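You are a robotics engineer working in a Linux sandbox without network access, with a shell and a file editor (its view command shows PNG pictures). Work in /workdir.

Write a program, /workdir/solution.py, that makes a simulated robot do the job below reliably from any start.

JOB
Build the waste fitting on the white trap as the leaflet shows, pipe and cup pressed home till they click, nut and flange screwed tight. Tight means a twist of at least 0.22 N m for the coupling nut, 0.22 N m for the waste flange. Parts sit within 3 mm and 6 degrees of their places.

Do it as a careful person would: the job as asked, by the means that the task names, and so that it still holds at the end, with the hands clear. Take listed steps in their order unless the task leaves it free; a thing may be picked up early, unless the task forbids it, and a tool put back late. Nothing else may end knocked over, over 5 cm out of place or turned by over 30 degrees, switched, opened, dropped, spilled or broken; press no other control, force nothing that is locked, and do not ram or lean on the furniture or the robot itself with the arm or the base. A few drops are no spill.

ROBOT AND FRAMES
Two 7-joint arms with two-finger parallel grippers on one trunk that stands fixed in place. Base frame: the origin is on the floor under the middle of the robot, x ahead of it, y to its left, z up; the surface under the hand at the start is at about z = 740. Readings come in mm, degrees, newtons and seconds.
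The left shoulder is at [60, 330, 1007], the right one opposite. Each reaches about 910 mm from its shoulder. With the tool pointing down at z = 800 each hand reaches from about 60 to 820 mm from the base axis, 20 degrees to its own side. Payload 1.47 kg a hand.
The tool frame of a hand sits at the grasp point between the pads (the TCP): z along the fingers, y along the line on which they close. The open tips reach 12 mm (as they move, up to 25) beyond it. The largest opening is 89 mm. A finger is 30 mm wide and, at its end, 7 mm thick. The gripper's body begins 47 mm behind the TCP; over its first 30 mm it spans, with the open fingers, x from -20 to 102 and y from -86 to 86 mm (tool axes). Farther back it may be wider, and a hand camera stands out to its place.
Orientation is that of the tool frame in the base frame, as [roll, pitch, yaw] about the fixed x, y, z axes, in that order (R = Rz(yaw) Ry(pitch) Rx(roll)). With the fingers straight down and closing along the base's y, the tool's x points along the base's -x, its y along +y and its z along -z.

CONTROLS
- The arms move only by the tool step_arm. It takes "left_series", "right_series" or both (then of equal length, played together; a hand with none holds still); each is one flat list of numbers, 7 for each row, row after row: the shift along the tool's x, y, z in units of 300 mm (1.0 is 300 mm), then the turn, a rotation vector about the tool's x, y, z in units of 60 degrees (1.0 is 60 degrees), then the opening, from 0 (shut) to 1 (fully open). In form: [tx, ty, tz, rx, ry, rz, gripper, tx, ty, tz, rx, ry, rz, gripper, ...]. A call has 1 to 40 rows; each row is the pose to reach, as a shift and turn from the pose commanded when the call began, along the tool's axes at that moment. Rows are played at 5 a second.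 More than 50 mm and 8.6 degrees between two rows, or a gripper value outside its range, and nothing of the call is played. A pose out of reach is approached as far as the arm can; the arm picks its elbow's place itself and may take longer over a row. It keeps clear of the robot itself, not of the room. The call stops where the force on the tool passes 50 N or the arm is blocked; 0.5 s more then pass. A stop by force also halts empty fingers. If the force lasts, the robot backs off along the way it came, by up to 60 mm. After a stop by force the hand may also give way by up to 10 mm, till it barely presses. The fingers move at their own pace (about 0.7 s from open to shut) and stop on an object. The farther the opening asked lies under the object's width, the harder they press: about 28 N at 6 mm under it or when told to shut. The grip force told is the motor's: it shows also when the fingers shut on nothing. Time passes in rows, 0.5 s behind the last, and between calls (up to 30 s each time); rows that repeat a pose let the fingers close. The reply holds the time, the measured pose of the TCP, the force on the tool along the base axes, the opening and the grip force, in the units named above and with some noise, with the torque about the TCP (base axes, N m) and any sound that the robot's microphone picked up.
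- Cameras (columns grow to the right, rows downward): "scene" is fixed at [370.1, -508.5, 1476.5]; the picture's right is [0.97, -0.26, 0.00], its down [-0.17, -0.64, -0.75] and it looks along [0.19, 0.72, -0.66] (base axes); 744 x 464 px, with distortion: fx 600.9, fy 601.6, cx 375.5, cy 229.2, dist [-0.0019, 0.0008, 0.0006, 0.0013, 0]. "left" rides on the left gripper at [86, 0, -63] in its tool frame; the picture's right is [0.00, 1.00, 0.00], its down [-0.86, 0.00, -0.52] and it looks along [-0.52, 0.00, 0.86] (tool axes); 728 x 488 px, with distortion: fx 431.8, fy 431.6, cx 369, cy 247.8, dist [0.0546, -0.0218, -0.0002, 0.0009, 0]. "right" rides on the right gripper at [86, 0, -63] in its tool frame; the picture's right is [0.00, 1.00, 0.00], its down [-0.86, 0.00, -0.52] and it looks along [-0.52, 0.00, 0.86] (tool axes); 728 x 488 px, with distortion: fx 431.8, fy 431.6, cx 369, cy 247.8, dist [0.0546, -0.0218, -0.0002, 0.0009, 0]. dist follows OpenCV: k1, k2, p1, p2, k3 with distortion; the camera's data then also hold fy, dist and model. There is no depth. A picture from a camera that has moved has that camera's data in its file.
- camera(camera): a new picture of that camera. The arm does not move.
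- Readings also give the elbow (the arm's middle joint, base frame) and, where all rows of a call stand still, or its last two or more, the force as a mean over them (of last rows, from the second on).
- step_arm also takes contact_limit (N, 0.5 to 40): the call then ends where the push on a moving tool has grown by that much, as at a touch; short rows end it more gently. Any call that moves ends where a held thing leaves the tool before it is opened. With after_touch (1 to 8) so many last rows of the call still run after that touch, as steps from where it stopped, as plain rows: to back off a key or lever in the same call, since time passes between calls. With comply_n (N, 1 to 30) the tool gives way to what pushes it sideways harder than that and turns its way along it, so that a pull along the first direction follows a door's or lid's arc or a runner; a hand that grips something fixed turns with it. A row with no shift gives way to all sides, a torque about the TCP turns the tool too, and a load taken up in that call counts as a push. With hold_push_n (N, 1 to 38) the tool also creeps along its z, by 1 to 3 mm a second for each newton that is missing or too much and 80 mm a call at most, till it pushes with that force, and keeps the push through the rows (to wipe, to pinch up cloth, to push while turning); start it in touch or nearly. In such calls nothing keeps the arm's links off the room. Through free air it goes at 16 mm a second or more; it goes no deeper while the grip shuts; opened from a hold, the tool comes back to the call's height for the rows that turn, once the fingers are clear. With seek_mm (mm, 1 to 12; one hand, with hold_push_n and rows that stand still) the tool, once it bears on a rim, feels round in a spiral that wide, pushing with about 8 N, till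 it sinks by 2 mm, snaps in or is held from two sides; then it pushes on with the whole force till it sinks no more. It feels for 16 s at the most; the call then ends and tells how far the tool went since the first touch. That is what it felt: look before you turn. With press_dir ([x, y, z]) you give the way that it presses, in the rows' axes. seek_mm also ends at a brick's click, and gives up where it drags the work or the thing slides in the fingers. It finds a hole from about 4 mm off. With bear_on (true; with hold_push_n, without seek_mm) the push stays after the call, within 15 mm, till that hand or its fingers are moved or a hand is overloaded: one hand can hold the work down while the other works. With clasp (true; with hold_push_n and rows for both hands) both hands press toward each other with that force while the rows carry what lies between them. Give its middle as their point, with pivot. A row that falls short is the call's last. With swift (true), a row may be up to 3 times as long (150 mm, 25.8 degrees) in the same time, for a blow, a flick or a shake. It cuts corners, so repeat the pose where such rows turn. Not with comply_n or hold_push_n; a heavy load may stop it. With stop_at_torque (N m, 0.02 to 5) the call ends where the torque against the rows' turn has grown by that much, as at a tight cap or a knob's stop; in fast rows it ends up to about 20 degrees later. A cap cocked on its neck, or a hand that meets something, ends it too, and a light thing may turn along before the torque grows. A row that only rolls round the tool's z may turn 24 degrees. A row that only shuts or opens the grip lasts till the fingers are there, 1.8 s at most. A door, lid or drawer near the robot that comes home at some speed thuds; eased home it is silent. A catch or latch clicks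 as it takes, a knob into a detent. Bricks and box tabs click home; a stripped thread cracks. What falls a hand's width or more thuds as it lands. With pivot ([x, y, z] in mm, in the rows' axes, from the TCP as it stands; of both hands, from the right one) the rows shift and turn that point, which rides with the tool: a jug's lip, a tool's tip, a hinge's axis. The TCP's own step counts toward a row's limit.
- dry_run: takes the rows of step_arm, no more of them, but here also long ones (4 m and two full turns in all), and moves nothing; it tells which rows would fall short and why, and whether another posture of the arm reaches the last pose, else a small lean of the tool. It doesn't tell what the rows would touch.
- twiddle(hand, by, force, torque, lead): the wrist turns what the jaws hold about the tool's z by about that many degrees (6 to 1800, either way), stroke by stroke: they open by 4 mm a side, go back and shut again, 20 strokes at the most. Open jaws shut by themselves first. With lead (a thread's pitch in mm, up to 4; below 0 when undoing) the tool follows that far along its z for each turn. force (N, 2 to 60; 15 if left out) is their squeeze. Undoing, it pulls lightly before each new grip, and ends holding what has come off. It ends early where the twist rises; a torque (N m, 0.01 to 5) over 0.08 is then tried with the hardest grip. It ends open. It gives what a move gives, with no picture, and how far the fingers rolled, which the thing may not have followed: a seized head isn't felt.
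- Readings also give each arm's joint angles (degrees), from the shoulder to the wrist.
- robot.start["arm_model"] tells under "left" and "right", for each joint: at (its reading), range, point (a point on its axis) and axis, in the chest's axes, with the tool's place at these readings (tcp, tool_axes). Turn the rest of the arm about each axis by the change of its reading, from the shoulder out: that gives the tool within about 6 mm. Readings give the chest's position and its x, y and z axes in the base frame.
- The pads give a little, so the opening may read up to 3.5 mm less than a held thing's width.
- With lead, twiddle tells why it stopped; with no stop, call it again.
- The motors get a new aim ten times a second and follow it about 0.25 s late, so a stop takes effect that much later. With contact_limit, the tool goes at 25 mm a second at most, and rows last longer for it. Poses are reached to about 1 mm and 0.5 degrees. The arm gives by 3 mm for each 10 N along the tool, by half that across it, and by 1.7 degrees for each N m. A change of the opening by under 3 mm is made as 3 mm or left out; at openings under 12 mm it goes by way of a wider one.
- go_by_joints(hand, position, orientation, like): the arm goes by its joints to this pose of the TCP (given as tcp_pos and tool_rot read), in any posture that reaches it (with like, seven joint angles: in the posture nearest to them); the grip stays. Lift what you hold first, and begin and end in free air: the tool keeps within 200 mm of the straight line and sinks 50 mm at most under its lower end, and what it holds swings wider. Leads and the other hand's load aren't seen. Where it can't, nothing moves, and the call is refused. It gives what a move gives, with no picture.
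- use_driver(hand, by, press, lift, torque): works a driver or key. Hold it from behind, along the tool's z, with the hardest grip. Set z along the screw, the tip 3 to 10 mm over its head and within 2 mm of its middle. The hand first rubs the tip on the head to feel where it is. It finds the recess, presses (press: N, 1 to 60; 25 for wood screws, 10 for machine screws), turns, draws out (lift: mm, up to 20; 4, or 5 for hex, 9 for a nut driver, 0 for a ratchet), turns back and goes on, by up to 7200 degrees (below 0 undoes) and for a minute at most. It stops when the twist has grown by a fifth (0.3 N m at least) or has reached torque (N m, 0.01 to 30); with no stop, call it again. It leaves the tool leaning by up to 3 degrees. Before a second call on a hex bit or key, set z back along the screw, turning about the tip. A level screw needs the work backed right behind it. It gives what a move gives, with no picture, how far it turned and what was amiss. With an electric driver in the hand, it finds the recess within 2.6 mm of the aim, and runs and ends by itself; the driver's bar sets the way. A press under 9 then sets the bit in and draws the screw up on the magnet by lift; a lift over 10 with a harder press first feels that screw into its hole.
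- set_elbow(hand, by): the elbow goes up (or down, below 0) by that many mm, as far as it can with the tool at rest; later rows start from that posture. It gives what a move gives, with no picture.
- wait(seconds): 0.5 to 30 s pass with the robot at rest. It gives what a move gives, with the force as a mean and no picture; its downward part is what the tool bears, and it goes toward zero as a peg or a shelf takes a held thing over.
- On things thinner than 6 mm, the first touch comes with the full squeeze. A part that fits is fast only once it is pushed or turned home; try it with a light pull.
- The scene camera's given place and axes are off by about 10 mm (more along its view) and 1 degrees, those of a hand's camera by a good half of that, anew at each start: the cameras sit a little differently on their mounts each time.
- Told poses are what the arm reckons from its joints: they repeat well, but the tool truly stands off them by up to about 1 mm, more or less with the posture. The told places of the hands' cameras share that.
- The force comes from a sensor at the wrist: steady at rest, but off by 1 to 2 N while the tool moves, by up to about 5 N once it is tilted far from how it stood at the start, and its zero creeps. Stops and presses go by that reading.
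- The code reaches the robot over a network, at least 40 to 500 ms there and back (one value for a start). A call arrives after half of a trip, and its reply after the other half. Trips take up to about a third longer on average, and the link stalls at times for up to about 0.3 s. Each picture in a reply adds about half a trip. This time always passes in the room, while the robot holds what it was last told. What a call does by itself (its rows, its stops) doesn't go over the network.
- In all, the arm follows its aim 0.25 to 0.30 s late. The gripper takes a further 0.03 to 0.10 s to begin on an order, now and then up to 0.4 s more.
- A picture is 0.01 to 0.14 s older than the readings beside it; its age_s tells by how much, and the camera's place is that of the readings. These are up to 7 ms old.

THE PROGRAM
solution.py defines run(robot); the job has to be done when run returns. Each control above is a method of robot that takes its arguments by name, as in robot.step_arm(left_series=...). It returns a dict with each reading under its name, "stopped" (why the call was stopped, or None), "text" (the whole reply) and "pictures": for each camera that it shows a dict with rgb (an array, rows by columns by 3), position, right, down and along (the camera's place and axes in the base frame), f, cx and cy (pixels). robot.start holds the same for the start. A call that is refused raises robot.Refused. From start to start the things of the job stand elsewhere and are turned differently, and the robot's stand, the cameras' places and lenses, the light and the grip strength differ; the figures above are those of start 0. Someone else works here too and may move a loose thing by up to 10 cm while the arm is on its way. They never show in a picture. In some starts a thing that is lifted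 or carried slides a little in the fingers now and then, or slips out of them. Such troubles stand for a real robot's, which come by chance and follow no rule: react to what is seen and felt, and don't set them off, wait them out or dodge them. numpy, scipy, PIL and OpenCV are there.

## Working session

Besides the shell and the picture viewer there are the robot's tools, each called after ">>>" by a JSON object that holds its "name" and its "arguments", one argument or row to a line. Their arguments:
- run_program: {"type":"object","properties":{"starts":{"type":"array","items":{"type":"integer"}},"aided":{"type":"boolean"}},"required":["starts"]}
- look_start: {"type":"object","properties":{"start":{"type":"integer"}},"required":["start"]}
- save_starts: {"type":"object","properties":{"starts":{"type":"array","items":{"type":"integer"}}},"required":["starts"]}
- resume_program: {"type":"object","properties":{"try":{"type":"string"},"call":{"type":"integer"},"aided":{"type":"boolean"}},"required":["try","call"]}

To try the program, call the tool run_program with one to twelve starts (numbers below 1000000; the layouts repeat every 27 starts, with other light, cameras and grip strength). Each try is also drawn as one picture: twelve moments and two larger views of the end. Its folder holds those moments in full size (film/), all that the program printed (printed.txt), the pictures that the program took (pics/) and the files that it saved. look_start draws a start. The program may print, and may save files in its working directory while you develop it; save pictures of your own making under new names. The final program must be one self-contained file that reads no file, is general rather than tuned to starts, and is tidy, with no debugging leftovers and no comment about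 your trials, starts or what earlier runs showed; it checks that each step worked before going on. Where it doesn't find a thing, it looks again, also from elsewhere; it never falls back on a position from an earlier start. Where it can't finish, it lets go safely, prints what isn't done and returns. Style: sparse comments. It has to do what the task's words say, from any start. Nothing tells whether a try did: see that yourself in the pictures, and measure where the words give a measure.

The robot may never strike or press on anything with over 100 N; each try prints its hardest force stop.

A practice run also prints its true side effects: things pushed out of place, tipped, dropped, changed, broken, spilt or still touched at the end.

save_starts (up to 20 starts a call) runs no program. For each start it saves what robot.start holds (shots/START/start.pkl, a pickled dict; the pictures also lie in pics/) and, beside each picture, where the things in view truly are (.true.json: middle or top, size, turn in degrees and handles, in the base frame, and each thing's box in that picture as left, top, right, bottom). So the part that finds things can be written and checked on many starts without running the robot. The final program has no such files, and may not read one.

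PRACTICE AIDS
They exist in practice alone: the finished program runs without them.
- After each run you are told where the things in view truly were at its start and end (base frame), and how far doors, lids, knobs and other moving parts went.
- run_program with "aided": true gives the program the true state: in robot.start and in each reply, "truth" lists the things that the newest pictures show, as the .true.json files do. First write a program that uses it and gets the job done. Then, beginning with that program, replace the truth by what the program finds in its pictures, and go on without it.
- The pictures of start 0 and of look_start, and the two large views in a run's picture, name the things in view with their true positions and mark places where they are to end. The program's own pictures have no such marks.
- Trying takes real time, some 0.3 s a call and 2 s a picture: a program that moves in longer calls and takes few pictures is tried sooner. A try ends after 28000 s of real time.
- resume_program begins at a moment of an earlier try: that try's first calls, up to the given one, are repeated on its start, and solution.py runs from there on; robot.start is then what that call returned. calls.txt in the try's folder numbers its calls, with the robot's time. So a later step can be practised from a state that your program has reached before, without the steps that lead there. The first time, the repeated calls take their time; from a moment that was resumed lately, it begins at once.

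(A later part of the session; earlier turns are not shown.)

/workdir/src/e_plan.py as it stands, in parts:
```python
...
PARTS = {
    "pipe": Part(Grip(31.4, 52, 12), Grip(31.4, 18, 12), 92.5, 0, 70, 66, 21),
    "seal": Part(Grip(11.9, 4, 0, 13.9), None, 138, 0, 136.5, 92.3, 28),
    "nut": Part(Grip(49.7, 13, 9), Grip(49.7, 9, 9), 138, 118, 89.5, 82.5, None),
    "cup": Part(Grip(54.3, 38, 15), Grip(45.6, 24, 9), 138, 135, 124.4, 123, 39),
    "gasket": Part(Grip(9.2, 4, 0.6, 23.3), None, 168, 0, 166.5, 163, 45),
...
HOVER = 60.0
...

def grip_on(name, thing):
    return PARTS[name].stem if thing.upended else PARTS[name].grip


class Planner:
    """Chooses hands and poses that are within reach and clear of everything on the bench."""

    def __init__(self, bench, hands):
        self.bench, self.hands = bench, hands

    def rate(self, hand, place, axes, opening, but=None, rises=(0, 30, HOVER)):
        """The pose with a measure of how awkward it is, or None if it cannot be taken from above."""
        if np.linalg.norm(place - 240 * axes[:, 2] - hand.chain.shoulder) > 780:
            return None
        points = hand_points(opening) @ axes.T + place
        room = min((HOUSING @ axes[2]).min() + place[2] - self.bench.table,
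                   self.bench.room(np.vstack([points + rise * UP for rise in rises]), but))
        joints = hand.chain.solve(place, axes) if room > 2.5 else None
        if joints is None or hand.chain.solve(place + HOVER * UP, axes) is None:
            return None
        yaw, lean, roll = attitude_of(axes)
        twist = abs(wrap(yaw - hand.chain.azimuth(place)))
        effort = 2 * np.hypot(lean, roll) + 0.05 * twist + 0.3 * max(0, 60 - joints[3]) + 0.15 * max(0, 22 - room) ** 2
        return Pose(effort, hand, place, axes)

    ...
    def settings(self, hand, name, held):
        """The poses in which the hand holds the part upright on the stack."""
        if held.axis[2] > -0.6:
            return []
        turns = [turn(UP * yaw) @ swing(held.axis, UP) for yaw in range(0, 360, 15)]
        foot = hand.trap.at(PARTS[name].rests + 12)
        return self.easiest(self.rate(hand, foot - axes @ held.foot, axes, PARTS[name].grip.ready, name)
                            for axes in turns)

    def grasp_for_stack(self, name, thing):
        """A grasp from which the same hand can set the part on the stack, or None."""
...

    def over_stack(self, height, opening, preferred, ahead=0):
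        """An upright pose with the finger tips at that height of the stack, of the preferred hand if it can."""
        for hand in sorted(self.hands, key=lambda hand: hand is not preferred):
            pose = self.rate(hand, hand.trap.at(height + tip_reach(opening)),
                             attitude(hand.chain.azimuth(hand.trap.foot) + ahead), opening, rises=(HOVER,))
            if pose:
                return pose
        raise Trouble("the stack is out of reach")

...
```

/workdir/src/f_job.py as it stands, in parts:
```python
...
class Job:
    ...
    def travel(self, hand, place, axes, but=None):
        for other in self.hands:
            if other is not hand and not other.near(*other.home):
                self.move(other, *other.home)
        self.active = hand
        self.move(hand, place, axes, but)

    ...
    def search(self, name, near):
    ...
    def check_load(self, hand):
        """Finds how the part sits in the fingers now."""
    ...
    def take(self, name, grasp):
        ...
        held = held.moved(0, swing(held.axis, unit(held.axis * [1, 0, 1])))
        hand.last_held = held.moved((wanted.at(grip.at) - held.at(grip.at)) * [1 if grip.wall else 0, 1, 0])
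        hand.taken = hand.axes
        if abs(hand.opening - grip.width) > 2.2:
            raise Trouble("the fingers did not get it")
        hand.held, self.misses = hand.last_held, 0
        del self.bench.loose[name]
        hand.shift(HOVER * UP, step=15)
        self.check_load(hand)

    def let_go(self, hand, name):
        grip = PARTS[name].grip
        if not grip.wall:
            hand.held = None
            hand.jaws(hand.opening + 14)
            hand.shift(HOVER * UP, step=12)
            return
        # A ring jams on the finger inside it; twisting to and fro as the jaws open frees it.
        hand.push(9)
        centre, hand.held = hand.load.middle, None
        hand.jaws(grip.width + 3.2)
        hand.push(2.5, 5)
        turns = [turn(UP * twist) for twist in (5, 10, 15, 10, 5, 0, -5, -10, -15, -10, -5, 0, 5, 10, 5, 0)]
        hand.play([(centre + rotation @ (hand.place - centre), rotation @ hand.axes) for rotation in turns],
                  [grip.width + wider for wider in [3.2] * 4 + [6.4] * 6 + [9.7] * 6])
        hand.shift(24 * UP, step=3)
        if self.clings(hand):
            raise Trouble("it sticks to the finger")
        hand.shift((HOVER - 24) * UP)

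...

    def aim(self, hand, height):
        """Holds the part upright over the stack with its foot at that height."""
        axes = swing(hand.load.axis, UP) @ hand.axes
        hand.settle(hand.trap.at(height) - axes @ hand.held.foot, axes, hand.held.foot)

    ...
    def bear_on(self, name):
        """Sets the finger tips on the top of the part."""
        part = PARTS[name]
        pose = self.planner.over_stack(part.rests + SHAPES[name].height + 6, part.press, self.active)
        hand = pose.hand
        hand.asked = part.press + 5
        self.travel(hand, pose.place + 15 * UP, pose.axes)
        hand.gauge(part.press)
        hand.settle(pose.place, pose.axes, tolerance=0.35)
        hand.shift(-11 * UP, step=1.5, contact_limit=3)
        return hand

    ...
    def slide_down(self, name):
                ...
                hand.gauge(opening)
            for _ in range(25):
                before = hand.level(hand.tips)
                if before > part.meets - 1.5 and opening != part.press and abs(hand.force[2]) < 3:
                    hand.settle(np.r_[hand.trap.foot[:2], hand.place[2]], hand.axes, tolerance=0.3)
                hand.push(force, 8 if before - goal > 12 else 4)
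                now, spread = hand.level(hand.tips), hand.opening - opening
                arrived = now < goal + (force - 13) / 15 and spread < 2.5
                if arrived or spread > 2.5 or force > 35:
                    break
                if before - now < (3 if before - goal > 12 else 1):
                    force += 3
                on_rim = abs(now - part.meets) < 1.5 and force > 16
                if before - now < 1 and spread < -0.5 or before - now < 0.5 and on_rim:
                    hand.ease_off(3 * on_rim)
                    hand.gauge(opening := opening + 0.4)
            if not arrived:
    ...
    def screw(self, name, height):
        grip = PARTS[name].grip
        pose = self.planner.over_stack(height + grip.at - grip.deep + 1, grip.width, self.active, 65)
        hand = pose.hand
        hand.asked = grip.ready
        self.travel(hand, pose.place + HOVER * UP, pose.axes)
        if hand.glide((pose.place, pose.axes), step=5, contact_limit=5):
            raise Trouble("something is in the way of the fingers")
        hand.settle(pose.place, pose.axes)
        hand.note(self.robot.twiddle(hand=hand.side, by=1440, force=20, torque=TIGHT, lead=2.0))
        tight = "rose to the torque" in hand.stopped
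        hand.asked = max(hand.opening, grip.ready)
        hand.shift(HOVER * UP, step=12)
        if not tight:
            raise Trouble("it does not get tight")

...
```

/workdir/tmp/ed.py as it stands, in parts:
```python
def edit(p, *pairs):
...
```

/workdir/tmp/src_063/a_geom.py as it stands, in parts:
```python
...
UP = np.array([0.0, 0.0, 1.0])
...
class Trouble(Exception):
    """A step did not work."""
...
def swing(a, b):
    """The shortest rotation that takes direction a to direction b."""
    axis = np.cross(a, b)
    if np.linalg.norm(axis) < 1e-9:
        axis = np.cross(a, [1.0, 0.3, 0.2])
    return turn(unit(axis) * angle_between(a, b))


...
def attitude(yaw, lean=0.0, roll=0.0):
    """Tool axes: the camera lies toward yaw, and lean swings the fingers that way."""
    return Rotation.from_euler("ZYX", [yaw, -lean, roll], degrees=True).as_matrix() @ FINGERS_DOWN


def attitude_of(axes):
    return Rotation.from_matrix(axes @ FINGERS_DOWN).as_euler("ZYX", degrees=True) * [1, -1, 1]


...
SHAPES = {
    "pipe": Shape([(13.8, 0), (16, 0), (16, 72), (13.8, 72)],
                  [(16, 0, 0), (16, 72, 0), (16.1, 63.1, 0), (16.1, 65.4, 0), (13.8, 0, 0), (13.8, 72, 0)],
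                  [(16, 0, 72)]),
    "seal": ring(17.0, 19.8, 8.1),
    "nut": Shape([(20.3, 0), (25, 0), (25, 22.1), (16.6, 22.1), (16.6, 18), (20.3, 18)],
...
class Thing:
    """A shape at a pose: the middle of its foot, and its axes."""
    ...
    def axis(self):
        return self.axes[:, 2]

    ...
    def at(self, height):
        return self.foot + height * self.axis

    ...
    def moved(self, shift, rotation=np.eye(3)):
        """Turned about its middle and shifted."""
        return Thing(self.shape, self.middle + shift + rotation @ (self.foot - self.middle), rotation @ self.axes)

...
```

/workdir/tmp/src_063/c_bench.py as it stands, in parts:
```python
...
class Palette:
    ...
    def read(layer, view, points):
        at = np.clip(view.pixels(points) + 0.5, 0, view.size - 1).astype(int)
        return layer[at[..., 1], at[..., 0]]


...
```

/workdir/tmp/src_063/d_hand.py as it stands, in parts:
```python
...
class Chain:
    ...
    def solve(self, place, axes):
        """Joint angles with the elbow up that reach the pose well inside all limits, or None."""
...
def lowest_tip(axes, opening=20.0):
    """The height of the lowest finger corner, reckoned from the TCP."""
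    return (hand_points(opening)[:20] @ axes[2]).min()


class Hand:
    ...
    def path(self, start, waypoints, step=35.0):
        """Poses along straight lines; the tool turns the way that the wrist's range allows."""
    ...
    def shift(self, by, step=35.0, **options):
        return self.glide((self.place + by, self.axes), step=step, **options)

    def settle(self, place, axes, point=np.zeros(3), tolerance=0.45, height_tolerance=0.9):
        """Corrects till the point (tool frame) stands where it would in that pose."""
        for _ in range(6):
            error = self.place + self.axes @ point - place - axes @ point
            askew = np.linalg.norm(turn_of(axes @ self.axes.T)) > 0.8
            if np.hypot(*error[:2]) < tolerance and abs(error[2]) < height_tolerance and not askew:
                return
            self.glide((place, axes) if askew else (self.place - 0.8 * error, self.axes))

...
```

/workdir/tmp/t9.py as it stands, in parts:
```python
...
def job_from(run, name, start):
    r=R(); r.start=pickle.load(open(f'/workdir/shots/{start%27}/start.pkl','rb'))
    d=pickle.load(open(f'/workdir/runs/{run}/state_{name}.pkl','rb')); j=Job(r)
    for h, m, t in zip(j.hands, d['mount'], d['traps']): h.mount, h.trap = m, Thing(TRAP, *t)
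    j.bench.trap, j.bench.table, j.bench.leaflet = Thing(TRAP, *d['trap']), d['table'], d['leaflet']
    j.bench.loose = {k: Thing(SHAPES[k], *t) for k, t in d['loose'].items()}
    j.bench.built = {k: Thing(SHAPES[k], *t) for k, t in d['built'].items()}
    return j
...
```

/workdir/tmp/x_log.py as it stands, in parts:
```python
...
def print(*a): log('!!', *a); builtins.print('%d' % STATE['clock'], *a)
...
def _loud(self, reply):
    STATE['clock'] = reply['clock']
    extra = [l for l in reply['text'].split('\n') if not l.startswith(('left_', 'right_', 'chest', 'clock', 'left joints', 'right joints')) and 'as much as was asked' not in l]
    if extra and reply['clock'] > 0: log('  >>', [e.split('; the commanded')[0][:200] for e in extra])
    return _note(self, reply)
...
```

```bash
cd /workdir/tmp; cat > t20.py <<'E'
from dev import *
import glob,re
out={'seal':[], 'gasket':[]}
for p in sorted(glob.glob('/workdir/runs/06[1-6]_start*/log.txt')):
    name=None; table={}
    for l in open(p):
        m=re.search(r'calib (\w+) \[.*?\] \[(.*?)\]',l)
        if m: table[m.group(1)[0]]=float(m.group(2).split()[2])
        m=re.search(r'== (\w+)',l)
        if m: name=m.group(1)
        m=re.search(r'let go (\w) \[(.*?)\] \[(.*?)\] w([\d.]+) F\[.*?\] \[(.*?)\]',l)
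        if m and name in out and table:
            place=np.array(m.group(2).split(),float); att=np.array(m.group(3).split(),float); foot=np.array(m.group(5).split(),float)
            if foot[2]>60:
                c=place[2]+lowest_tip(attitude(*att),float(m.group(4)))-table[m.group(1)]-foot[2]
                out[name].append((round(c,1),att[1],p.split('/')[-2]))
for n,v in out.items():
    v.sort(); print(n,len(v),v[:6],np.percentile([a[0] for a in v],[5,50,95]),v[-3:])
E
python3 t20.py; cat ed.py; sed -n 120,200p ../src/c_bench.py
```

```text
seal 62 [(np.float64(-0.6), np.float64(11.0), '064_start134'), (np.float64(0.4), np.float64(10.0), '064_start134'), (np.float64(0.8), np.float64(9.0), '061_start107'), (np.float64(2.1), np.float64(1.0), '061_start111'), (np.float64(2.8), np.float64(1.0), '063_start119'), (np.float64(2.8), np.float64(1.0), '065_start140')] [2.14 4.   5.09] [(np.float64(5.2), np.float64(0.0), '065_start142'), (np.float64(5.2), np.float64(1.0), '063_start122'), (np.float64(5.3), np.float64(-0.0), '064_start128')]
gasket 58 [(np.float64(-0.1), np.float64(10.0), '063_start117'), (np.float64(0.4), np.float64(9.0), '065_start144'), (np.float64(0.5), np.float64(9.0), '064_start136'), (np.float64(1.1), np.float64(9.0), '061_start106'), (np.float64(1.9), np.float64(1.0), '061_start111'), (np.float64(2.4), np.float64(1.0), '066_start150')] [1.01 3.5  4.5 ] [(np.float64(4.5), np.float64(1.0), '065_start139'), (np.float64(4.6), np.float64(0.0), '065_start141'), (np.float64(4.8), np.float64(0.0), '065_start137')]
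def edit(p, *pairs):
    p='/workdir/src/'+p; s=open(p).read()
    for pair in pairs:
        if len(pair)==3:
            a,b,new=pair; assert s.count(a)==1,(p,s.count(a),a); i=s.index(a); j=s.index(b,i); s=s[:i]+new+s[j:]
        else:
            a,b=pair; assert s.count(a)==1,(p,s.count(a),a); s=s.replace(a,b)
    open(p,'w').write(s)
        return [self.trap, outlet, *self.built.values()]

    def covers(self, thing):
        """How many percent of the thing's outline lie under the trap's outlet."""
        ahead, aside, z = self.trap.own(thing.world(thing.shape.points)).T
        return 100 * np.mean((0 < ahead) & (ahead < OUTLET.height + 1) & (np.abs(aside) < 18) & (z < 35))

    def find_trap(self, views):
        found = [(None, 0.0)]
        for view in views:
            blue = patches(view, palette(view).blue, self.table + 5)
            for first in blue[:2]:
                plate = np.vstack([p for p in blue if np.linalg.norm(p.mean(0) - first.mean(0)) < 130])
                (x, y), (wide, long), tilt = cv2.minAreaRect(plate[:, :2].astype(np.float32))
                if min(wide, long) > 85 and 120 < max(wide, long) < 175:
                    tries = [Thing(TRAP, [x, y, self.table], turn(UP * (tilt + d))) for d in (0, 90)]
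                    trap = best_first(view.slide(t, lattice(1.5, 24, 24)) for t in tries)[0][0]
                    found.append(view.fit(trap, [10, 10, 5, 0.01, 0.01, 5], reaches=(5, 4, 3, 2)))
        trap, support = best_first(found)[0]
        if support < 0.4:
            return False
        ends = trap.world(np.array([[[s * d, 0, 50] for d in (75, 85, 95)] for s in (1, -1)]))
        ahead, behind = (sum((2 * Palette.read(palette(view).things, view, end[view.shows(end)]) - 1).sum()
                             for view in views) for end in ends)
        self.trap = trap.moved([0, 0, self.table - trap.foot[2]], turn(UP * 180 * (behind > ahead)))
        return True

    def find_leaflet(self, views):
        """Finds the line along which the leaflet's stand meets the table."""
        front = []
        for view in views:
            for patch in patches(view, palette(view).things, self.table, self.fixed()):
                if len(patch) > 900 and patch[:, 0].mean() > self.trap.foot[0] + 130:
                    patch = patch[np.argsort(patch[:, 0])]
                    front.append(patch[np.unique(patch[:, 1], return_index=True)[1]])
        if not front:
            return False
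        front = np.vstack(front)
        lines = [(np.abs((front - point) @ heading(a)) < 5, a) for a in range(-30, 31) for point in front[::15]]
        on_line, toward = max(lines, key=lambda line: line[0].sum())
        axes = turn(UP * toward)
        ahead, aside, _ = (front[on_line] @ axes).T
        ends = np.percentile(aside, [1, 99])
        self.leaflet = axes, np.median(ahead) - 2, ends + np.array([-1, 1]) * max(8, LEAFLET_WIDTH - np.ptp(ends))
        return True

    def from_leaflet(self, points):
        axes, front, (right, left) = self.leaflet
        ahead, aside, z = (points @ axes).T
        over = (z - self.table - LEAFLET_SLOPE * (ahead - front)) / np.hypot(1, LEAFLET_SLOPE)
        return np.maximum(over, np.maximum(right - aside, aside - left))

    def ground(self, point):
        on_plate = (np.abs(self.trap.own(point))[:2] < [55, 70]).all()
        return np.r_[point[:2], self.table + 5 * on_plate]

    def room(self, points, but=None):
        """How near the points come to anything that stands on the table."""
        things = self.fixed() + [thing for name, thing in self.loose.items() if name != but]
        from_trap = np.abs(self.trap.own(points))
        return min(*(thing.shape.gap(thing.own(points)) for thing in things), self.from_leaflet(points).min(),
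                   *((from_trap - box).max(1).min() for box in ([55, 70, 5], [12, 53, 32])))

    def is_free(self, spot, name):
        """Whether the part can be laid there, clear also of where the others were last seen."""
        others = [middle for other, middle in self.last_seen.items() if other != name and other not in self.built]
        return self.room(spot[None] + 10 * UP, name) >= 66 and all(np.linalg.norm(m - spot) > 80 for m in others)

    def sight(self, view, name, guess, span, others=(), propped=False):
        """Fits a part that rests near the guess, or if propped may lean on something; gives it with a score."""
        scale = np.linalg.norm(guess.middle - view.eye) / view.focal[0]
        shifts = lattice(max(1.0, 2 * scale, span / 12), span, span)
        thing, rough = view.slide(guess, shifts, others)
        support = 0.0
        if rough > 0.18:
            thing, support = view.fit(thing.put_on(self.ground(thing.middle)),
                                      [5, 5, 0.4, 0.4, 0.4, 10 if guess.lying else 0.01], others=others,
                                      reaches=(5, 4, 3, 2, 2) if guess.lying or scale < 0.5 else (3, 2, 2))
        if propped and support < 0.55:
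            leaning = [guess.moved(4 * UP, turn(UP * spin) @ turn(heading(toward) * 12))
                       for toward in range(0, 360, 45) for spin in ((-12, 0, 12) if guess.lying else (0,))]
```

```bash
cd /workdir/tmp; cat > e1.py <<'E'
from ed import edit
edit('e_plan.py',
 ('''def grip_on(name, thing):
    return PARTS[name].stem if thing.upended else PARTS[name].grip
''','''def grip_on(name, thing):
    return PARTS[name].stem if thing.upended else PARTS[name].grip


def too_deep(name, held):
    """Whether a ring has slid so far up the fingers that their tips would meet the stack before it does."""
    grip, axes = PARTS[name].grip, swing(held.axis, UP)
    return grip.wall and lowest_tip(axes, grip.width) < (axes @ held.foot)[2] - 2.5
'''),
 ("hand.chain.solve(place + HOVER * UP, axes) is None","hand.chain.solve(place + rises[-1] * UP, axes) is None"),
 ("        if held.axis[2] > -0.6:\n","        if held.axis[2] > -0.6 or too_deep(name, held):\n"),
 ("def over_stack(self, height, opening, preferred, ahead=0):","def over_stack(self, height, hover, opening, preferred, ahead=0):"),
 ("opening, rises=(HOVER,))","opening, rises=(hover,))"),
)
edit('d_hand.py',
 ('''        """Corrects till the point (tool frame) stands where it would in that pose."""
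        for _ in range(6):
''','''        """Corrects till the point (tool frame) stands where it would in that pose, or the hand meets something."""
        most = np.linalg.norm(self.force) + 8
        for _ in range(6):
            if np.linalg.norm(self.force) > most:
                return
'''))
edit('f_job.py',
 ('''    def aim(self, hand, height):
        """Holds the part upright over the stack with its foot at that height."""
''','''    def aim(self, hand, name, height):
        """Holds the part upright over the stack with its foot at that height."""
        self.check_load(hand)
        if too_deep(name, hand.held):
            raise Trouble("it has slid up the fingers")
'''),
 ('''            self.check_load(hand)
            self.aim(hand, part.meets + 10)
            self.check_load(hand)
            self.aim(hand, part.meets + 4)
''','''            self.aim(hand, name, part.meets + 10)
            self.aim(hand, name, part.meets + 4)
'''),
 ("over_stack(part.rests + SHAPES[name].height + 6, part.press, self.active)","over_stack(part.rests + SHAPES[name].height + 6, 20, part.press, self.active)"),
 ('''        pose = self.planner.over_stack(height + grip.at - grip.deep + 1, grip.width, self.active, 65)
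        hand = pose.hand
        hand.asked = grip.ready
        self.travel(hand, pose.place + HOVER * UP, pose.axes)
''','''        tips = height + grip.at - grip.deep + 1
        hover = min(HOVER, PARTS[name].meets + 38 - tips)
        pose = self.planner.over_stack(tips, hover, grip.width, self.active, 65)
        hand = pose.hand
        hand.asked = grip.ready
        self.travel(hand, pose.place + hover * UP, pose.axes)
'''),
 ('''        hand.shift(HOVER * UP, step=12)
        if not tight:''','''        hand.shift(hover * UP, step=12)
        if not tight:'''),
)
E
python3 e1.py && ./build.sh && cat > t21.py <<'E'
from t9 import *
import itertools
for s in (155,147,144,136):
  run=[p for p in ('066_start%d'%s,'065_start%d'%s,'064_start%d'%s) if __import__('os').path.exists('/workdir/runs/'+p)][0]
  for dx in (0,8,16,24):
    res=[]
    for name in PARTS:
        try: j=job_from(run,name,s)
        except FileNotFoundError: 
            j=job_from(run,'gasket',s); j.bench.built['gasket']=Thing(SHAPES['gasket'], j.bench.trap.at(163))
        sh=np.array([dx,0,0.])
        for h in j.hands: h.trap=h.trap.moved(sh)
        j.bench.trap=j.bench.trap.moved(sh); j.bench.built={k:t.moved(sh) for k,t in j.bench.built.items()}
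        g=j.planner.grasp_for_stack(name,j.bench.loose[name]); part=PARTS[name]
        ok='-'
        try:
            if name in('nut','flange'):
                tips=part.rests+part.grip.at-part.grip.deep+1; j.planner.over_stack(tips,min(HOVER,part.meets+38-tips),part.grip.width,j.hands[0],65); ok='y'
            elif name!='plug': j.planner.over_stack(part.rests+SHAPES[name].height+6,20,part.press,j.hands[0]); ok='y'
        except Trouble: ok='N'
        res.append('%s:%s/%s'%(name,g and round(attitude_of(g.axes)[1]),ok))
    print(s,dx,' '.join(res))
E
python3 t21.py
```

```text
155 0 pipe:45/y seal:0/y nut:0/y cup:0/y gasket:0/y flange:0/y plug:10/-
155 8 pipe:45/y seal:0/y nut:0/y cup:0/y gasket:0/y flange:10/y plug:10/-
155 16 pipe:45/y seal:0/y nut:0/y cup:10/y gasket:0/y flange:10/N plug:10/-
155 24 pipe:45/y seal:0/y nut:0/y cup:10/N gasket:0/N flange:10/N plug:10/-
147 0 pipe:45/y seal:0/y nut:0/y cup:0/y gasket:0/y flange:0/y plug:0/-
147 8 pipe:45/y seal:0/y nut:0/y cup:0/y gasket:0/y flange:0/y plug:0/-
147 16 pipe:45/y seal:0/y nut:0/y cup:0/y gasket:0/y flange:0/y plug:0/-
147 24 pipe:45/y seal:0/y nut:0/y cup:0/y gasket:0/y flange:0/y plug:0/-
144 0 pipe:None/y seal:0/y nut:0/y cup:10/y gasket:None/y flange:0/y plug:0/-
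144 8 pipe:None/y seal:0/y nut:0/y cup:10/y gasket:None/y flange:0/y plug:0/-
144 16 pipe:None/y seal:0/y nut:0/y cup:10/y gasket:None/y flange:0/y plug:0/-
144 24 pipe:None/y seal:0/y nut:0/y cup:10/y gasket:None/y flange:0/y plug:0/-
136 0 pipe:45/y seal:0/y nut:0/y cup:0/y gasket:9/y flange:10/y plug:10/-
136 8 pipe:45/y seal:0/y nut:0/y cup:0/y gasket:9/y flange:10/y plug:10/-
136 16 pipe:45/y seal:0/y nut:0/y cup:0/y gasket:9/y flange:10/y plug:10/-
136 24 pipe:45/y seal:0/y nut:0/y cup:0/y gasket:9/y flange:10/y plug:10/-
```

```bash
cd /workdir/tmp; python3 - <<'E'
from ed import edit
edit('f_job.py',("if arrived or spread > 2.5 or force > 35:","if arrived or spread >= 2.5 or force > 35:"))
s=open('x_log.py').read()
s=s.replace("and 'as much as was asked' not in l]","and 'as much as was asked' not in l and 'stops so far' not in l]")
open('x_log.py','w').write(s)
E
./build.sh tmp/x_log.py; cat summ.py
```

```text
"""summ.py RUNPREFIX : anomalies in the logs"""
import sys,glob,re
for d in sorted(glob.glob('/workdir/runs/%s_*'%sys.argv[1]),key=lambda d:int(d.split('start')[1])):
    name=None; out=[]; last={}
    for l in open(d+'/log.txt'):
        t=l[:4].strip(); b=l[5:].rstrip()
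        if b.startswith('=='): name=b[3:]
        if 'seek' in b: out.append(f'{t} {name} seek')
        if b.startswith('lay down'): out.append(f'{t} {name} lay')
        if b.startswith('  >>') and not re.search(r"heard: snap'\]|fingers rolled: 10\d\d.*rose to the torque|left the tool|push on the tool|contact",b): out.append(f'{t} {name} {b[5:150]}')
        m=re.match(r'  push (\d+)',b)
        if m: last[name]=max(last.get(name,0),int(m[1]))
        if b.startswith('  stack [') :
            v=[float(x) for x in b[9:].split(']')[0].split()]; last[name+'z']=v[2]
        if b.startswith('  load') and name:
            m=re.search(r'turn ([\d.]+) \[([\d.]+), ([\d.]+)\]',b)
            if m and (float(m[1])>5 or max(float(m[2]),float(m[3]))<0.5): out.append(f'{t} {name} {b[2:90]}')
    print(d.split('/')[-1],' '.join('%s %sN %s'%(n[:2],last.get(n,''),last.get(n+'z')) for n in 'pipe seal nut cup gasket flange plug'.split()))
    for o in out: print('     ',o)
```

>>> {"name": "run_program", "arguments": {
  "starts": [155,151,161,162,163,164,165,166,167,168,169,170],
  "aided": true
}}

```text
start 155: the program ran to its end; ended at 701 s after 334 calls; force stops 0; side effects: none; picture: runs/067_start155/film.png
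truly, at the start (base frame, mm): pipe seal middle [589.0, 211.0, 744.0], turned -100.0 degrees; waste gasket middle [640.0, -144.0, 744.0], turned 56.0 degrees; basin plug middle [508.0, -13.0, 755.0], turned -4.0 degrees; tail pipe middle [470.0, 90.0, 756.0], turned 143.0 degrees; coupling nut middle [604.0, 343.0, 751.0], turned 110.0 degrees; waste cup middle [660.0, 135.0, 762.0], turned -164.0 degrees; waste flange middle [697.0, -243.0, 754.0], turned 139.0 degrees
truly, at the end (base frame, mm): waste gasket middle [650.0, 0.0, 908.0], turned 32.0 degrees; basin plug middle [650.0, 0.0, 916.0], turned -2.0 degrees; tail pipe middle [650.0, 0.0, 842.0], turned -75.0 degrees; coupling nut middle [650.0, 0.0, 833.0], turned 73.0 degrees; waste cup middle [650.0, 0.0, 886.0], turned 179.0 degrees; waste flange middle [650.0, 0.0, 906.0], turned 148.0 degrees
700 the waste fitting is built

start 151: the program ran to its end; ended at 706 s after 368 calls; force stops 0; side effects: none; picture: runs/067_start151/film.png
truly, at the start (base frame, mm): pipe seal middle [547.0, 158.0, 744.0], turned 41.0 degrees; waste gasket middle [449.0, 133.0, 744.0], turned 42.0 degrees; basin plug middle [644.0, -276.0, 755.0], turned 136.0 degrees; tail pipe middle [359.0, 85.0, 756.0], turned 4.0 degrees; coupling nut middle [557.0, 263.0, 751.0], turned 122.0 degrees; waste cup middle [593.0, -173.0, 762.0], turned 167.0 degrees; waste flange middle [499.0, -25.0, 754.0], turned 41.0 degrees; leaflet middle [819.0, 138.0, 873.0], turned -97.0 degrees
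truly, at the end (base frame, mm): waste gasket middle [600.0, 50.0, 908.0], turned 41.0 degrees; basin plug middle [600.0, 50.0, 916.0], turned 162.0 degrees; tail pipe middle [600.0, 50.0, 842.0], turned -61.0 degrees; coupling nut middle [600.0, 50.0, 833.0], turned 105.0 degrees; waste cup middle [600.0, 50.0, 886.0], turned -176.0 degrees; waste flange middle [600.0, 50.0, 906.0], turned 20.0 degrees
646 plug: it slipped out of the fingers
705 the waste fitting is built

start 161: the program ran to its end; ended at 933 s after 491 calls; force stops 0; side effects: none; picture: runs/067_start161/film.png
truly, at the start (base frame, mm): pipe seal middle [801.0, 234.0, 744.0], turned -97.0 degrees; waste gasket middle [640.0, 189.0, 744.0], turned 169.0 degrees; basin plug middle [722.0, -92.0, 755.0], turned 14.0 degrees; tail pipe middle [727.0, 100.0, 756.0], turned -43.0 degrees; coupling nut middle [463.0, -12.0, 751.0], turned -135.0 degrees; waste cup middle [531.0, -310.0, 762.0], turned 139.0 degrees; waste flange middle [672.0, -196.0, 754.0], turned -118.0 degrees
truly, at the end (base frame, mm): waste gasket middle [601.0, 50.0, 908.0], turned 162.0 degrees; basin plug middle [600.0, 50.0, 916.0], turned 33.0 degrees; tail pipe middle [600.0, 50.0, 842.0], turned -104.0 degrees; coupling nut middle [600.0, 50.0, 833.0], turned -118.0 degrees; waste cup middle [600.0, 50.0, 886.0], turned 178.0 degrees; waste flange middle [600.0, 50.0, 906.0], turned -5.0 degrees
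207 seal: it sticks to the finger
239 seal: it sticks to the finger
265 seal: it sticks to the finger
290 seal: it sticks to the finger
298 seal: it slipped out of the fingers
703 flange: it slipped out of the fingers
932 the waste fitting is built

start 162: the program ran to its end; ended at 798 s after 415 calls; force stops 0; side effects: none; picture: runs/067_start162/film.png
truly, at the start (base frame, mm): pipe seal middle [405.0, 234.0, 744.0], turned -121.0 degrees; waste gasket middle [699.0, -19.0, 744.0], turned 45.0 degrees; basin plug middle [619.0, -109.0, 755.0], turned -152.0 degrees; tail pipe middle [612.0, 256.0, 756.0], turned 157.0 degrees; coupling nut middle [715.0, 392.0, 751.0], turned -138.0 degrees; waste cup middle [523.0, -57.0, 762.0], turned 139.0 degrees; waste flange middle [496.0, 97.0, 754.0], turned -131.0 degrees
truly, at the end (base frame, mm): waste gasket middle [600.0, 100.0, 908.0], turned 59.0 degrees; basin plug middle [600.0, 100.0, 916.0], turned 55.0 degrees; tail pipe middle [600.0, 100.0, 842.0], turned 63.0 degrees; coupling nut middle [600.0, 100.0, 833.0], turned -169.0 degrees; waste cup middle [600.0, 100.0, 886.0], turned 167.0 degrees; waste flange middle [600.0, 100.0, 906.0], turned -129.0 degrees
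437 gasket: it is no longer where it was
474 gasket: it slipped out of the fingers
690 plug: it slipped out of the fingers
798 the waste fitting is built

start 163: the program ran to its end; ended at 709 s after 371 calls; force stops 0; side effects: none; picture: runs/067_start163/film.png
truly, at the start (base frame, mm): pipe seal middle [470.0, 197.0, 744.0], turned -40.0 degrees; waste gasket middle [766.0, 97.0, 744.0], turned 134.0 degrees; basin plug middle [656.0, -135.0, 755.0], turned -79.0 degrees; tail pipe middle [711.0, 269.0, 756.0], turned 3.0 degrees; coupling nut middle [573.0, -83.0, 751.0], turned -146.0 degrees; waste cup middle [482.0, 91.0, 762.0], turned 125.0 degrees; waste flange middle [642.0, -266.0, 754.0], turned -38.0 degrees
truly, at the end (base frame, mm): waste gasket middle [650.0, 50.0, 908.0], turned 27.0 degrees; basin plug middle [650.0, 50.0, 916.0], turned -66.0 degrees; tail pipe middle [650.0, 50.0, 842.0], turned -120.0 degrees; coupling nut middle [650.0, 50.0, 833.0], turned -143.0 degrees; waste cup middle [650.0, 50.0, 886.0], turned 128.0 degrees; waste flange middle [650.0, 50.0, 906.0], turned -25.0 degrees
268 nut: it is no longer where it was
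708 the waste fitting is built

start 164: the program ran to its end; ended at 841 s after 364 calls; force stops 0; side effects: none; picture: runs/067_start164/film.png
truly, at the start (base frame, mm): pipe seal middle [701.0, 50.0, 744.0], turned -72.0 degrees; waste gasket middle [708.0, -374.0, 744.0], turned 71.0 degrees; basin plug middle [492.0, -305.0, 755.0], turned 12.0 degrees; tail pipe middle [661.0, 204.0, 756.0], turned -95.0 degrees; coupling nut middle [580.0, 91.0, 751.0], turned -126.0 degrees; waste cup middle [424.0, -49.0, 762.0], turned 36.0 degrees; waste flange middle [468.0, -154.0, 754.0], turned -161.0 degrees
truly, at the end (base frame, mm): waste gasket middle [600.0, -50.0, 908.0], turned 105.0 degrees; basin plug middle [600.0, -51.0, 916.0], turned 42.0 degrees; tail pipe middle [600.0, -50.0, 842.0], turned 104.0 degrees; coupling nut middle [600.0, -50.0, 833.0], turned -139.0 degrees; waste cup middle [600.0, -50.0, 886.0], turned 49.0 degrees; waste flange middle [600.0, -50.0, 906.0], turned -162.0 degrees
840 the waste fitting is built

start 165: the program ran to its end; ended at 708 s after 354 calls; force stops 0; side effects: none; picture: runs/067_start165/film.png
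truly, at the start (base frame, mm): pipe seal middle [567.0, 204.0, 744.0], turned -78.0 degrees; waste gasket middle [456.0, 156.0, 744.0], turned -104.0 degrees; basin plug middle [471.0, -227.0, 755.0], turned 19.0 degrees; tail pipe middle [740.0, 253.0, 756.0], turned -152.0 degrees; coupling nut middle [482.0, 2.0, 751.0], turned 27.0 degrees; waste cup middle [703.0, -38.0, 762.0], turned -126.0 degrees; waste flange middle [676.0, -137.0, 754.0], turned 118.0 degrees
truly, at the end (base frame, mm): waste gasket middle [600.0, 50.0, 908.0], turned -106.0 degrees; basin plug middle [471.0, -227.0, 755.0], turned 19.0 degrees; tail pipe middle [600.0, 50.0, 842.0], turned 102.0 degrees; coupling nut middle [600.0, 50.0, 833.0], turned 46.0 degrees; waste cup middle [600.0, 50.0, 886.0], turned -115.0 degrees; waste flange middle [600.0, 50.0, 906.0], turned 90.0 degrees; leaflet middle [870.0, -63.0, 873.0], turned -91.0 degrees
130 pipe: it is no longer where it was
704 flange: it does not get tight
706 flange: a pose is out of reach
708 flange: a pose is out of reach
708 flange: a pose is out of reach
708 flange: a pose is out of reach
708 flange: a pose is out of reach
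708 flange: a pose is out of reach
708 flange: a pose is out of reach
708 flange: a pose is out of reach
708 flange: a pose is out of reach
708 flange: a pose is out of reach
708 flange: a pose is out of reach
708 letting go: a pose is out of reach
708 letting go: a pose is out of reach
708 letting go: a pose is out of reach
708 not fitted: flange, plug

start 166: the program ran to its end; ended at 696 s after 343 calls; force stops 0; side effects: none; picture: runs/067_start166/film.png
truly, at the start (base frame, mm): pipe seal middle [575.0, 217.0, 744.0], turned -130.0 degrees; waste gasket middle [514.0, -177.0, 744.0], turned 122.0 degrees; basin plug middle [716.0, -178.0, 755.0], turned -174.0 degrees; tail pipe middle [589.0, 125.0, 756.0], turned 127.0 degrees; coupling nut middle [716.0, 96.0, 751.0], turned -170.0 degrees; waste cup middle [611.0, -172.0, 762.0], turned -142.0 degrees; waste flange middle [705.0, -384.0, 754.0], turned 136.0 degrees
truly, at the end (base frame, mm): pipe seal middle [600.0, -50.0, 836.0], turned -149.0 degrees; waste gasket middle [601.0, -50.0, 908.0], turned 134.0 degrees; tail pipe middle [600.0, -50.0, 842.0], turned 61.0 degrees; coupling nut middle [600.0, -50.0, 833.0], turned 166.0 degrees; waste cup middle [600.0, -50.0, 886.0], turned -155.0 degrees
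695 the waste fitting is built

start 167: the program ran to its end; ended at 792 s after 368 calls; force stops 0; side effects: none; picture: runs/067_start167/film.png
truly, at the start (base frame, mm): pipe seal middle [529.0, 21.0, 744.0], turned -159.0 degrees; waste gasket middle [589.0, -108.0, 744.0], turned -75.0 degrees; basin plug middle [693.0, -213.0, 755.0], turned 36.0 degrees; tail pipe middle [539.0, 245.0, 756.0], turned 52.0 degrees; coupling nut middle [747.0, 205.0, 751.0], turned -152.0 degrees; waste cup middle [666.0, 229.0, 762.0], turned -79.0 degrees; waste flange middle [499.0, 105.0, 754.0], turned 140.0 degrees
truly, at the end (base frame, mm): waste gasket middle [651.0, 50.0, 908.0], turned -64.0 degrees; tail pipe middle [650.0, 50.0, 842.0], turned 132.0 degrees; coupling nut middle [650.0, 50.0, 833.0], turned -158.0 degrees; waste cup middle [650.0, 50.0, 886.0], turned -87.0 degrees; waste flange middle [650.0, 50.0, 906.0], turned 134.0 degrees
169 seal: it is no longer where it was
512 gasket: it slipped out of the fingers
791 the waste fitting is built

start 168: the program ran to its end; ended at 760 s after 364 calls; force stops 0; side effects: none; picture: runs/067_start168/film.png
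truly, at the start (base frame, mm): pipe seal middle [716.0, -51.0, 744.0], turned 52.0 degrees; waste gasket middle [575.0, -80.0, 744.0], turned -101.0 degrees; basin plug middle [451.0, -112.0, 755.0], turned -9.0 degrees; tail pipe middle [713.0, 179.0, 756.0], turned 156.0 degrees; coupling nut middle [604.0, 192.0, 751.0], turned 103.0 degrees; waste cup middle [443.0, 58.0, 762.0], turned 125.0 degrees; waste flange middle [583.0, -224.0, 754.0], turned -5.0 degrees
truly, at the end (base frame, mm): waste gasket middle [600.0, 49.0, 908.0], turned -93.0 degrees; basin plug middle [600.0, 50.0, 916.0], turned 15.0 degrees; tail pipe middle [600.0, 50.0, 842.0], turned -105.0 degrees; coupling nut middle [600.0, 50.0, 833.0], turned 87.0 degrees; waste cup middle [600.0, 50.0, 886.0], turned 123.0 degrees; waste flange middle [600.0, 50.0, 906.0], turned 5.0 degrees
760 the waste fitting is built

start 169: the program ran to its end; ended at 675 s after 343 calls; force stops 0; side effects: none; picture: runs/067_start169/film.png
truly, at the start (base frame, mm): pipe seal middle [538.0, -33.0, 744.0], turned 121.0 degrees; waste gasket middle [443.0, 113.0, 744.0], turned 151.0 degrees; basin plug middle [552.0, -147.0, 755.0], turned -155.0 degrees; tail pipe middle [526.0, 138.0, 756.0], turned 55.0 degrees; coupling nut middle [499.0, 380.0, 751.0], turned 77.0 degrees; waste cup middle [529.0, -239.0, 762.0], turned 150.0 degrees; waste flange middle [680.0, -66.0, 754.0], turned -9.0 degrees
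truly, at the end (base frame, mm): waste gasket middle [601.0, 99.0, 908.0], turned 157.0 degrees; basin plug middle [600.0, 100.0, 916.0], turned -133.0 degrees; tail pipe middle [600.0, 100.0, 842.0], turned -105.0 degrees; coupling nut middle [600.0, 100.0, 833.0], turned 47.0 degrees; waste cup middle [600.0, 100.0, 886.0], turned 177.0 degrees; waste flange middle [600.0, 100.0, 906.0], turned -24.0 degrees
675 the waste fitting is built

start 170: the program ran to its end; ended at 773 s after 366 calls; force stops 0; side effects: none; picture: runs/067_start170/film.png
truly, at the start (base frame, mm): pipe seal middle [680.0, -42.0, 744.0], turned -177.0 degrees; waste gasket middle [401.0, -64.0, 744.0], turned 22.0 degrees; basin plug middle [478.0, 103.0, 755.0], turned 108.0 degrees; tail pipe middle [668.0, 343.0, 756.0], turned 76.0 degrees; coupling nut middle [572.0, 280.0, 751.0], turned 167.0 degrees; waste cup middle [368.0, 38.0, 762.0], turned -33.0 degrees; waste flange middle [795.0, -257.0, 754.0], turned -97.0 degrees
truly, at the end (base frame, mm): waste gasket middle [600.0, 50.0, 908.0], turned 46.0 degrees; basin plug middle [600.0, 50.0, 916.0], turned 99.0 degrees; tail pipe middle [600.0, 50.0, 842.0], turned -107.0 degrees; coupling nut middle [600.0, 50.0, 833.0], turned 131.0 degrees; waste cup middle [600.0, 50.0, 886.0], turned -18.0 degrees; waste flange middle [600.0, 50.0, 906.0], turned -95.0 degrees
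772 the waste fitting is built
```

```bash
cd /workdir; python3 tmp/summ.py 067; sed -n '/state flange/,$p' runs/067_start165/log.txt | cut -c1-420 | head -40; tail -8 runs/067_start165/calls.txt | cut -c1-400
```

```text
067_start151 pi 28N 64.2 se 16N 90.5 nu N 80.3 cu 28N 123.0 ga 16N 162.8 fl N 151.8 pl N 160.4
067_start155 pi 28N 64.0 se 13N 90.2 nu N 80.5 cu 28N 123.0 ga 13N 163.2 fl N 151.3 pl 6N 159.8
067_start161 pi 20N 64.5 se 19N 92.2 nu N 81.3 cu 20N 123.4 ga 13N 163.4 fl 8N 152.3 pl 6N 160.1
      210 seal load [-2.1  0.   1.4] turn 19.9 [0.38, 0.49] w 12.2 err [-1.4  0.2 -2.2] tilt 20/6
      212 seal load [ 0.3 -0.2  0.2] turn 0.4 [0.47, 0.45] w 12.2 err [-0.5 -0.2 -2.9] tilt 1/19
      219 seal load [ 0.2  0.  -0.4] turn 17.2 [0.49, 0.67] w 11.9 err [-1.5 -0.3 -2.3] tilt 16/18
      240 seal lay
      292 seal lay
      757 flange load [-4.8  0.   7.2] turn 7.9 [0.26, 0.42] w 57.7 err [-2.9 -7.2 -3.7] tilt 8/4
      759 flange load [-0.4 -0.1  0.3] turn 0.7 [0.37, 0.43] w 57.7 err [-2.6 -6.4 -3.8] tilt 1/4
      768 flange load [-0.1 -0.   0.1] turn 1.1 [0.42, 0.45] w 57.7 err [-2.5 -7.2 -4.3] tilt 2/5
      775 flange load [ 0.3 -0.   0.4] turn 0.8 [0.38, 0.35] w 57.7 err [-0.9 -3.5 -2. ] tilt 1/3
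      793 flange ['the left tool went since the first touch: [0.0, -4.4, -10.5]', 'stopped in row 8 (left hand): it sank and bears again, or is held from two side
      793 flange seek
067_start162 pi 28N 63.8 se 16N 91.9 nu N 81.8 cu 20N 123.4 ga 13N 163.2 fl 6N 151.4 pl 6N 159.8
067_start163 pi 28N 64.6 se 16N 91.0 nu N 82.2 cu 20N 123.6 ga 16N 163.7 fl 6N 152.1 pl 6N 159.6
067_start164 pi 28N 64.5 se 19N 92.0 nu N 82.3 cu 35N 122.7 ga 16N 163.2 fl N 151.8 pl 6N 158.9
      123 pipe lay
      179 pipe load [-1.8  0.1  0.2] turn 5.8 [0.61, 0.76] w 31.1 err [ 0.7 -0.   0.2] tilt 6/6
067_start165 pi 28N 64.3 se 16N 90.4 nu N 81.3 cu 35N 123.1 ga 13N 163.4 fl 6N 157.4 pl N None
      106 pipe lay
      703 flange ['fingers rolled: 1130.0', 'strokes: 7']
067_start166 pi 35N 64.2 se 16N 91.5 nu N 82.1 cu 20N 123.8 ga 13N 163.6 fl N 151.6 pl 6N 159.8
067_start167 pi 28N 64.6 se 13N 92.5 nu N 81.7 cu 35N 123.3 ga 16N 163.0 fl 6N 151.5 pl 6N 160.6
067_start168 pi 28N 64.6 se 13N 91.4 nu N 81.5 cu 20N 123.3 ga 13N 163.0 fl N 151.9 pl 6N 159.4
      110 pipe lay
067_start169 pi 28N 65.1 se 19N 93.9 nu N 82.4 cu 20N 123.3 ga 13N 163.8 fl N 152.2 pl 6N 160.6
067_start170 pi 28N 64.3 se 13N 91.0 nu N 80.6 cu 20N 123.4 ga 13N 163.3 fl N 151.7 pl 6N 159.5
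      110 pipe lay
 589 state flange after call 317
 589 == flange
 589 take right [ 676.4 -137.8  772.1] [15. -0.  0.] effort 6
 608   shut w 58.9 low corner 10.9 [ 0.3 -0.1  0.2]
 610   load [ 0.  -0.   0.6] turn 0.1 [0.69, 0.69] w 58.9 err [-0.1  0.6 -0.2] tilt 0/0
 613   load [-0.2  0.  -0.2] turn 0.1 [0.68, 0.68] w 58.9 err [-0.3  0.3 -0.9] tilt 0/0
 615   load [ 0.1  0.1 -0.2] turn 0.0 [0.69, 0.69] w 58.9 err [-0.9 -0.5 -0.5] tilt 0/0
 626   push 6  tips [ -0.2  -0.1 169. ] w 58.9 [-0.1 -0.9  6.2]
 627   load [ 0.4 -0.   0.1] turn 0.3 [0.77, 0.77] w 58.9 err [-0.2 -0.1 -0.3] tilt 0/0
 627   let go r [599.4  49.7 929.9] [35. -0. -0.] w58.9 F[-0.7 -0.9  2.8] [ -0.2  -0.2 157.8]
 633   stack [ -0.1  -0.  157.4] 0.88 err [-0.2  0.  -0.7] tilt 0/0
 703   >> ['fingers rolled: 1130.0', 'strokes: 7']
 704 !! flange: it does not get tight
 706 !! flange: a pose is out of reach
 708 !! flange: a pose is out of reach
 708 !! flange: a pose is out of reach
 708 !! flange: a pose is out of reach
 708 !! flange: a pose is out of reach
 708 !! flange: a pose is out of reach
 708 !! flange: a pose is out of reach
 708 !! flange: a pose is out of reach
 708 !! flange: a pose is out of reach
 708 !! flange: a pose is out of reach
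 708 !! flange: a pose is out of reach
 708 !! letting go: a pose is out of reach
 708 !! letting go: a pose is out of reach
 708 !! letting go: a pose is out of reach
 708 !! not fitted: flange, plug
347 633.4 s camera
348 636.6 s step_arm
349 639.1 s step_arm
350 640.0 s step_arm
351 703.3 s twiddle
352 704.9 s step_arm
353 706.4 s step_arm
354 708.2 s step_arm
```

View /workdir/runs/067_start165/film.png

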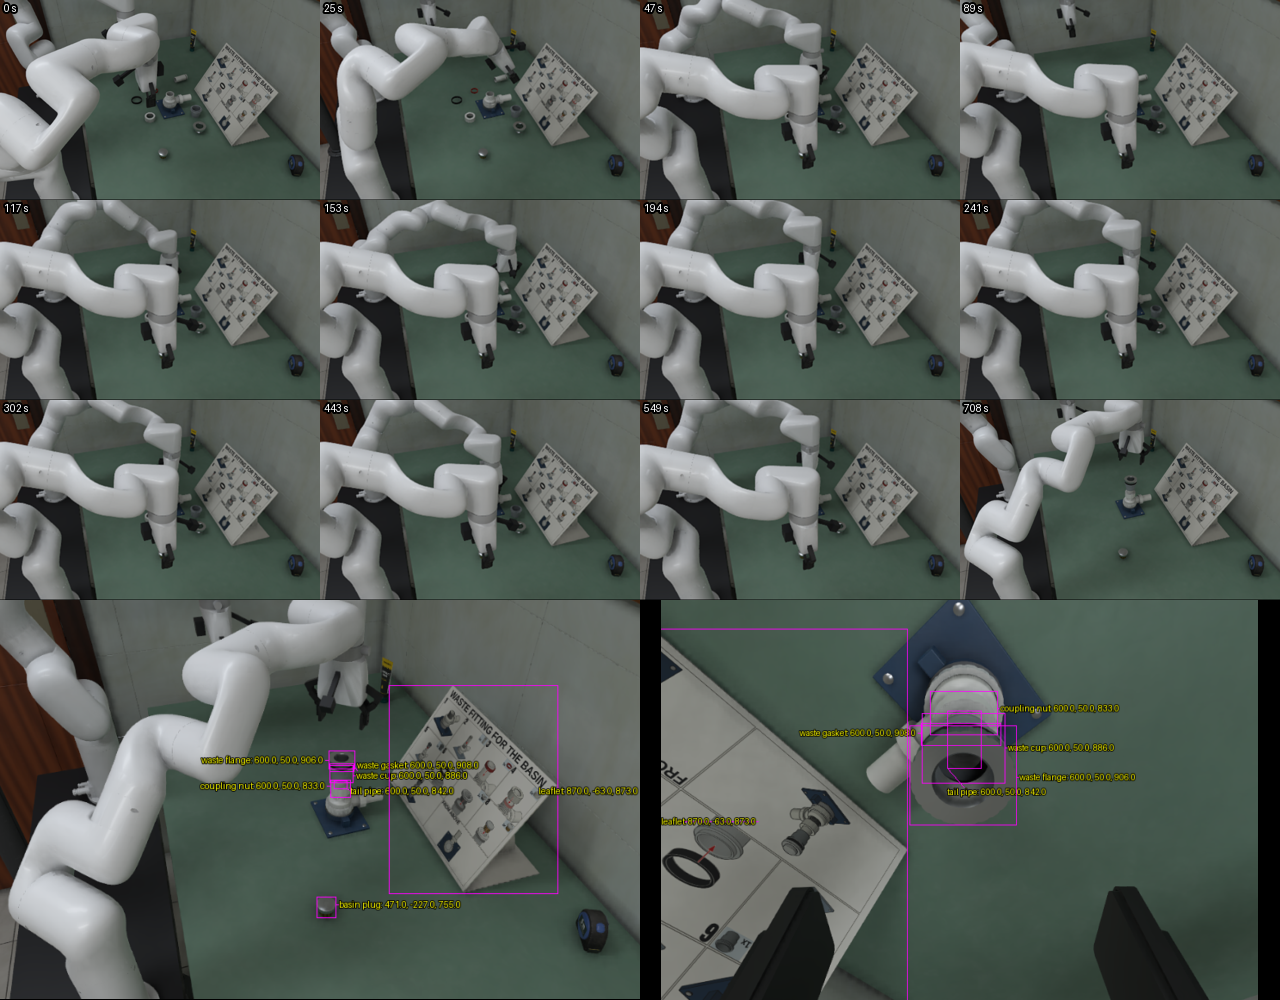

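```bash
cd /workdir; grep -h "fingers rolled" runs/06[3-7]_*/log.txt | sed -E 's/^ *[0-9]+ +>> //; s/rolled: [0-9.]+/rolled/' | cut -c1-200 | sort | uniq -c | sort -rn | head; grep -h "fingers rolled" runs/06[3-7]_*/log.txt | grep -oE "rolled: [0-9]+" | sort | uniq -c | awk '{printf "%s:%s ", $3,$1}'; echo; grep -h -B1 twiddle runs/06[5-7]_*/calls.txt | awk '/step_arm/{t=$2} /twiddle/{printf "%.0f ", $2-t}'; cat > solution.py <<'E'
def run(robot):
    print(robot.start['text'])
    r=robot.twiddle(hand='right', by=1440, force=20, torque=0.38, lead=2.0)
    print(r['text'])
    r=robot.twiddle(hand='right', by=1440, force=20, torque=0.38, lead=2.0)
    print(r['text'])
E
```

```text
    117 ['fingers rolled', 'strokes: 8', 'stopped: the twist at the wrist rose to the torque asked for']
      1 ['stops so far: 1, the hardest at 51 N', 'fingers rolled', 'strokes: 8', 'stopped: the twist at the wrist rose to the torque asked for']
      1 ['fingers rolled', 'strokes: 7']
1062:3 1063:1 1064:4 1065:1 1068:1 1069:3 1070:5 1071:3 1072:3 1073:9 1074:11 1078:3 1079:21 1080:15 1081:6 1085:4 1086:1 1087:6 1088:4 1089:6 1090:3 1093:2 1098:1 1099:1 1100:1 1130:1 
73 71 74 70 73 70 73 72 73 70 72 72 74 70 72 72 72 72 74 71 74 71 73 71 74 72 73 71 74 70 73 70 72 71 74 71 74 72 70 73 72 73 72 74 72 73 70 74 72 75 72 72 72 73 70 72 70 72 71 72 63 72 70 73 72 74 71 73 70 73 72 
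```

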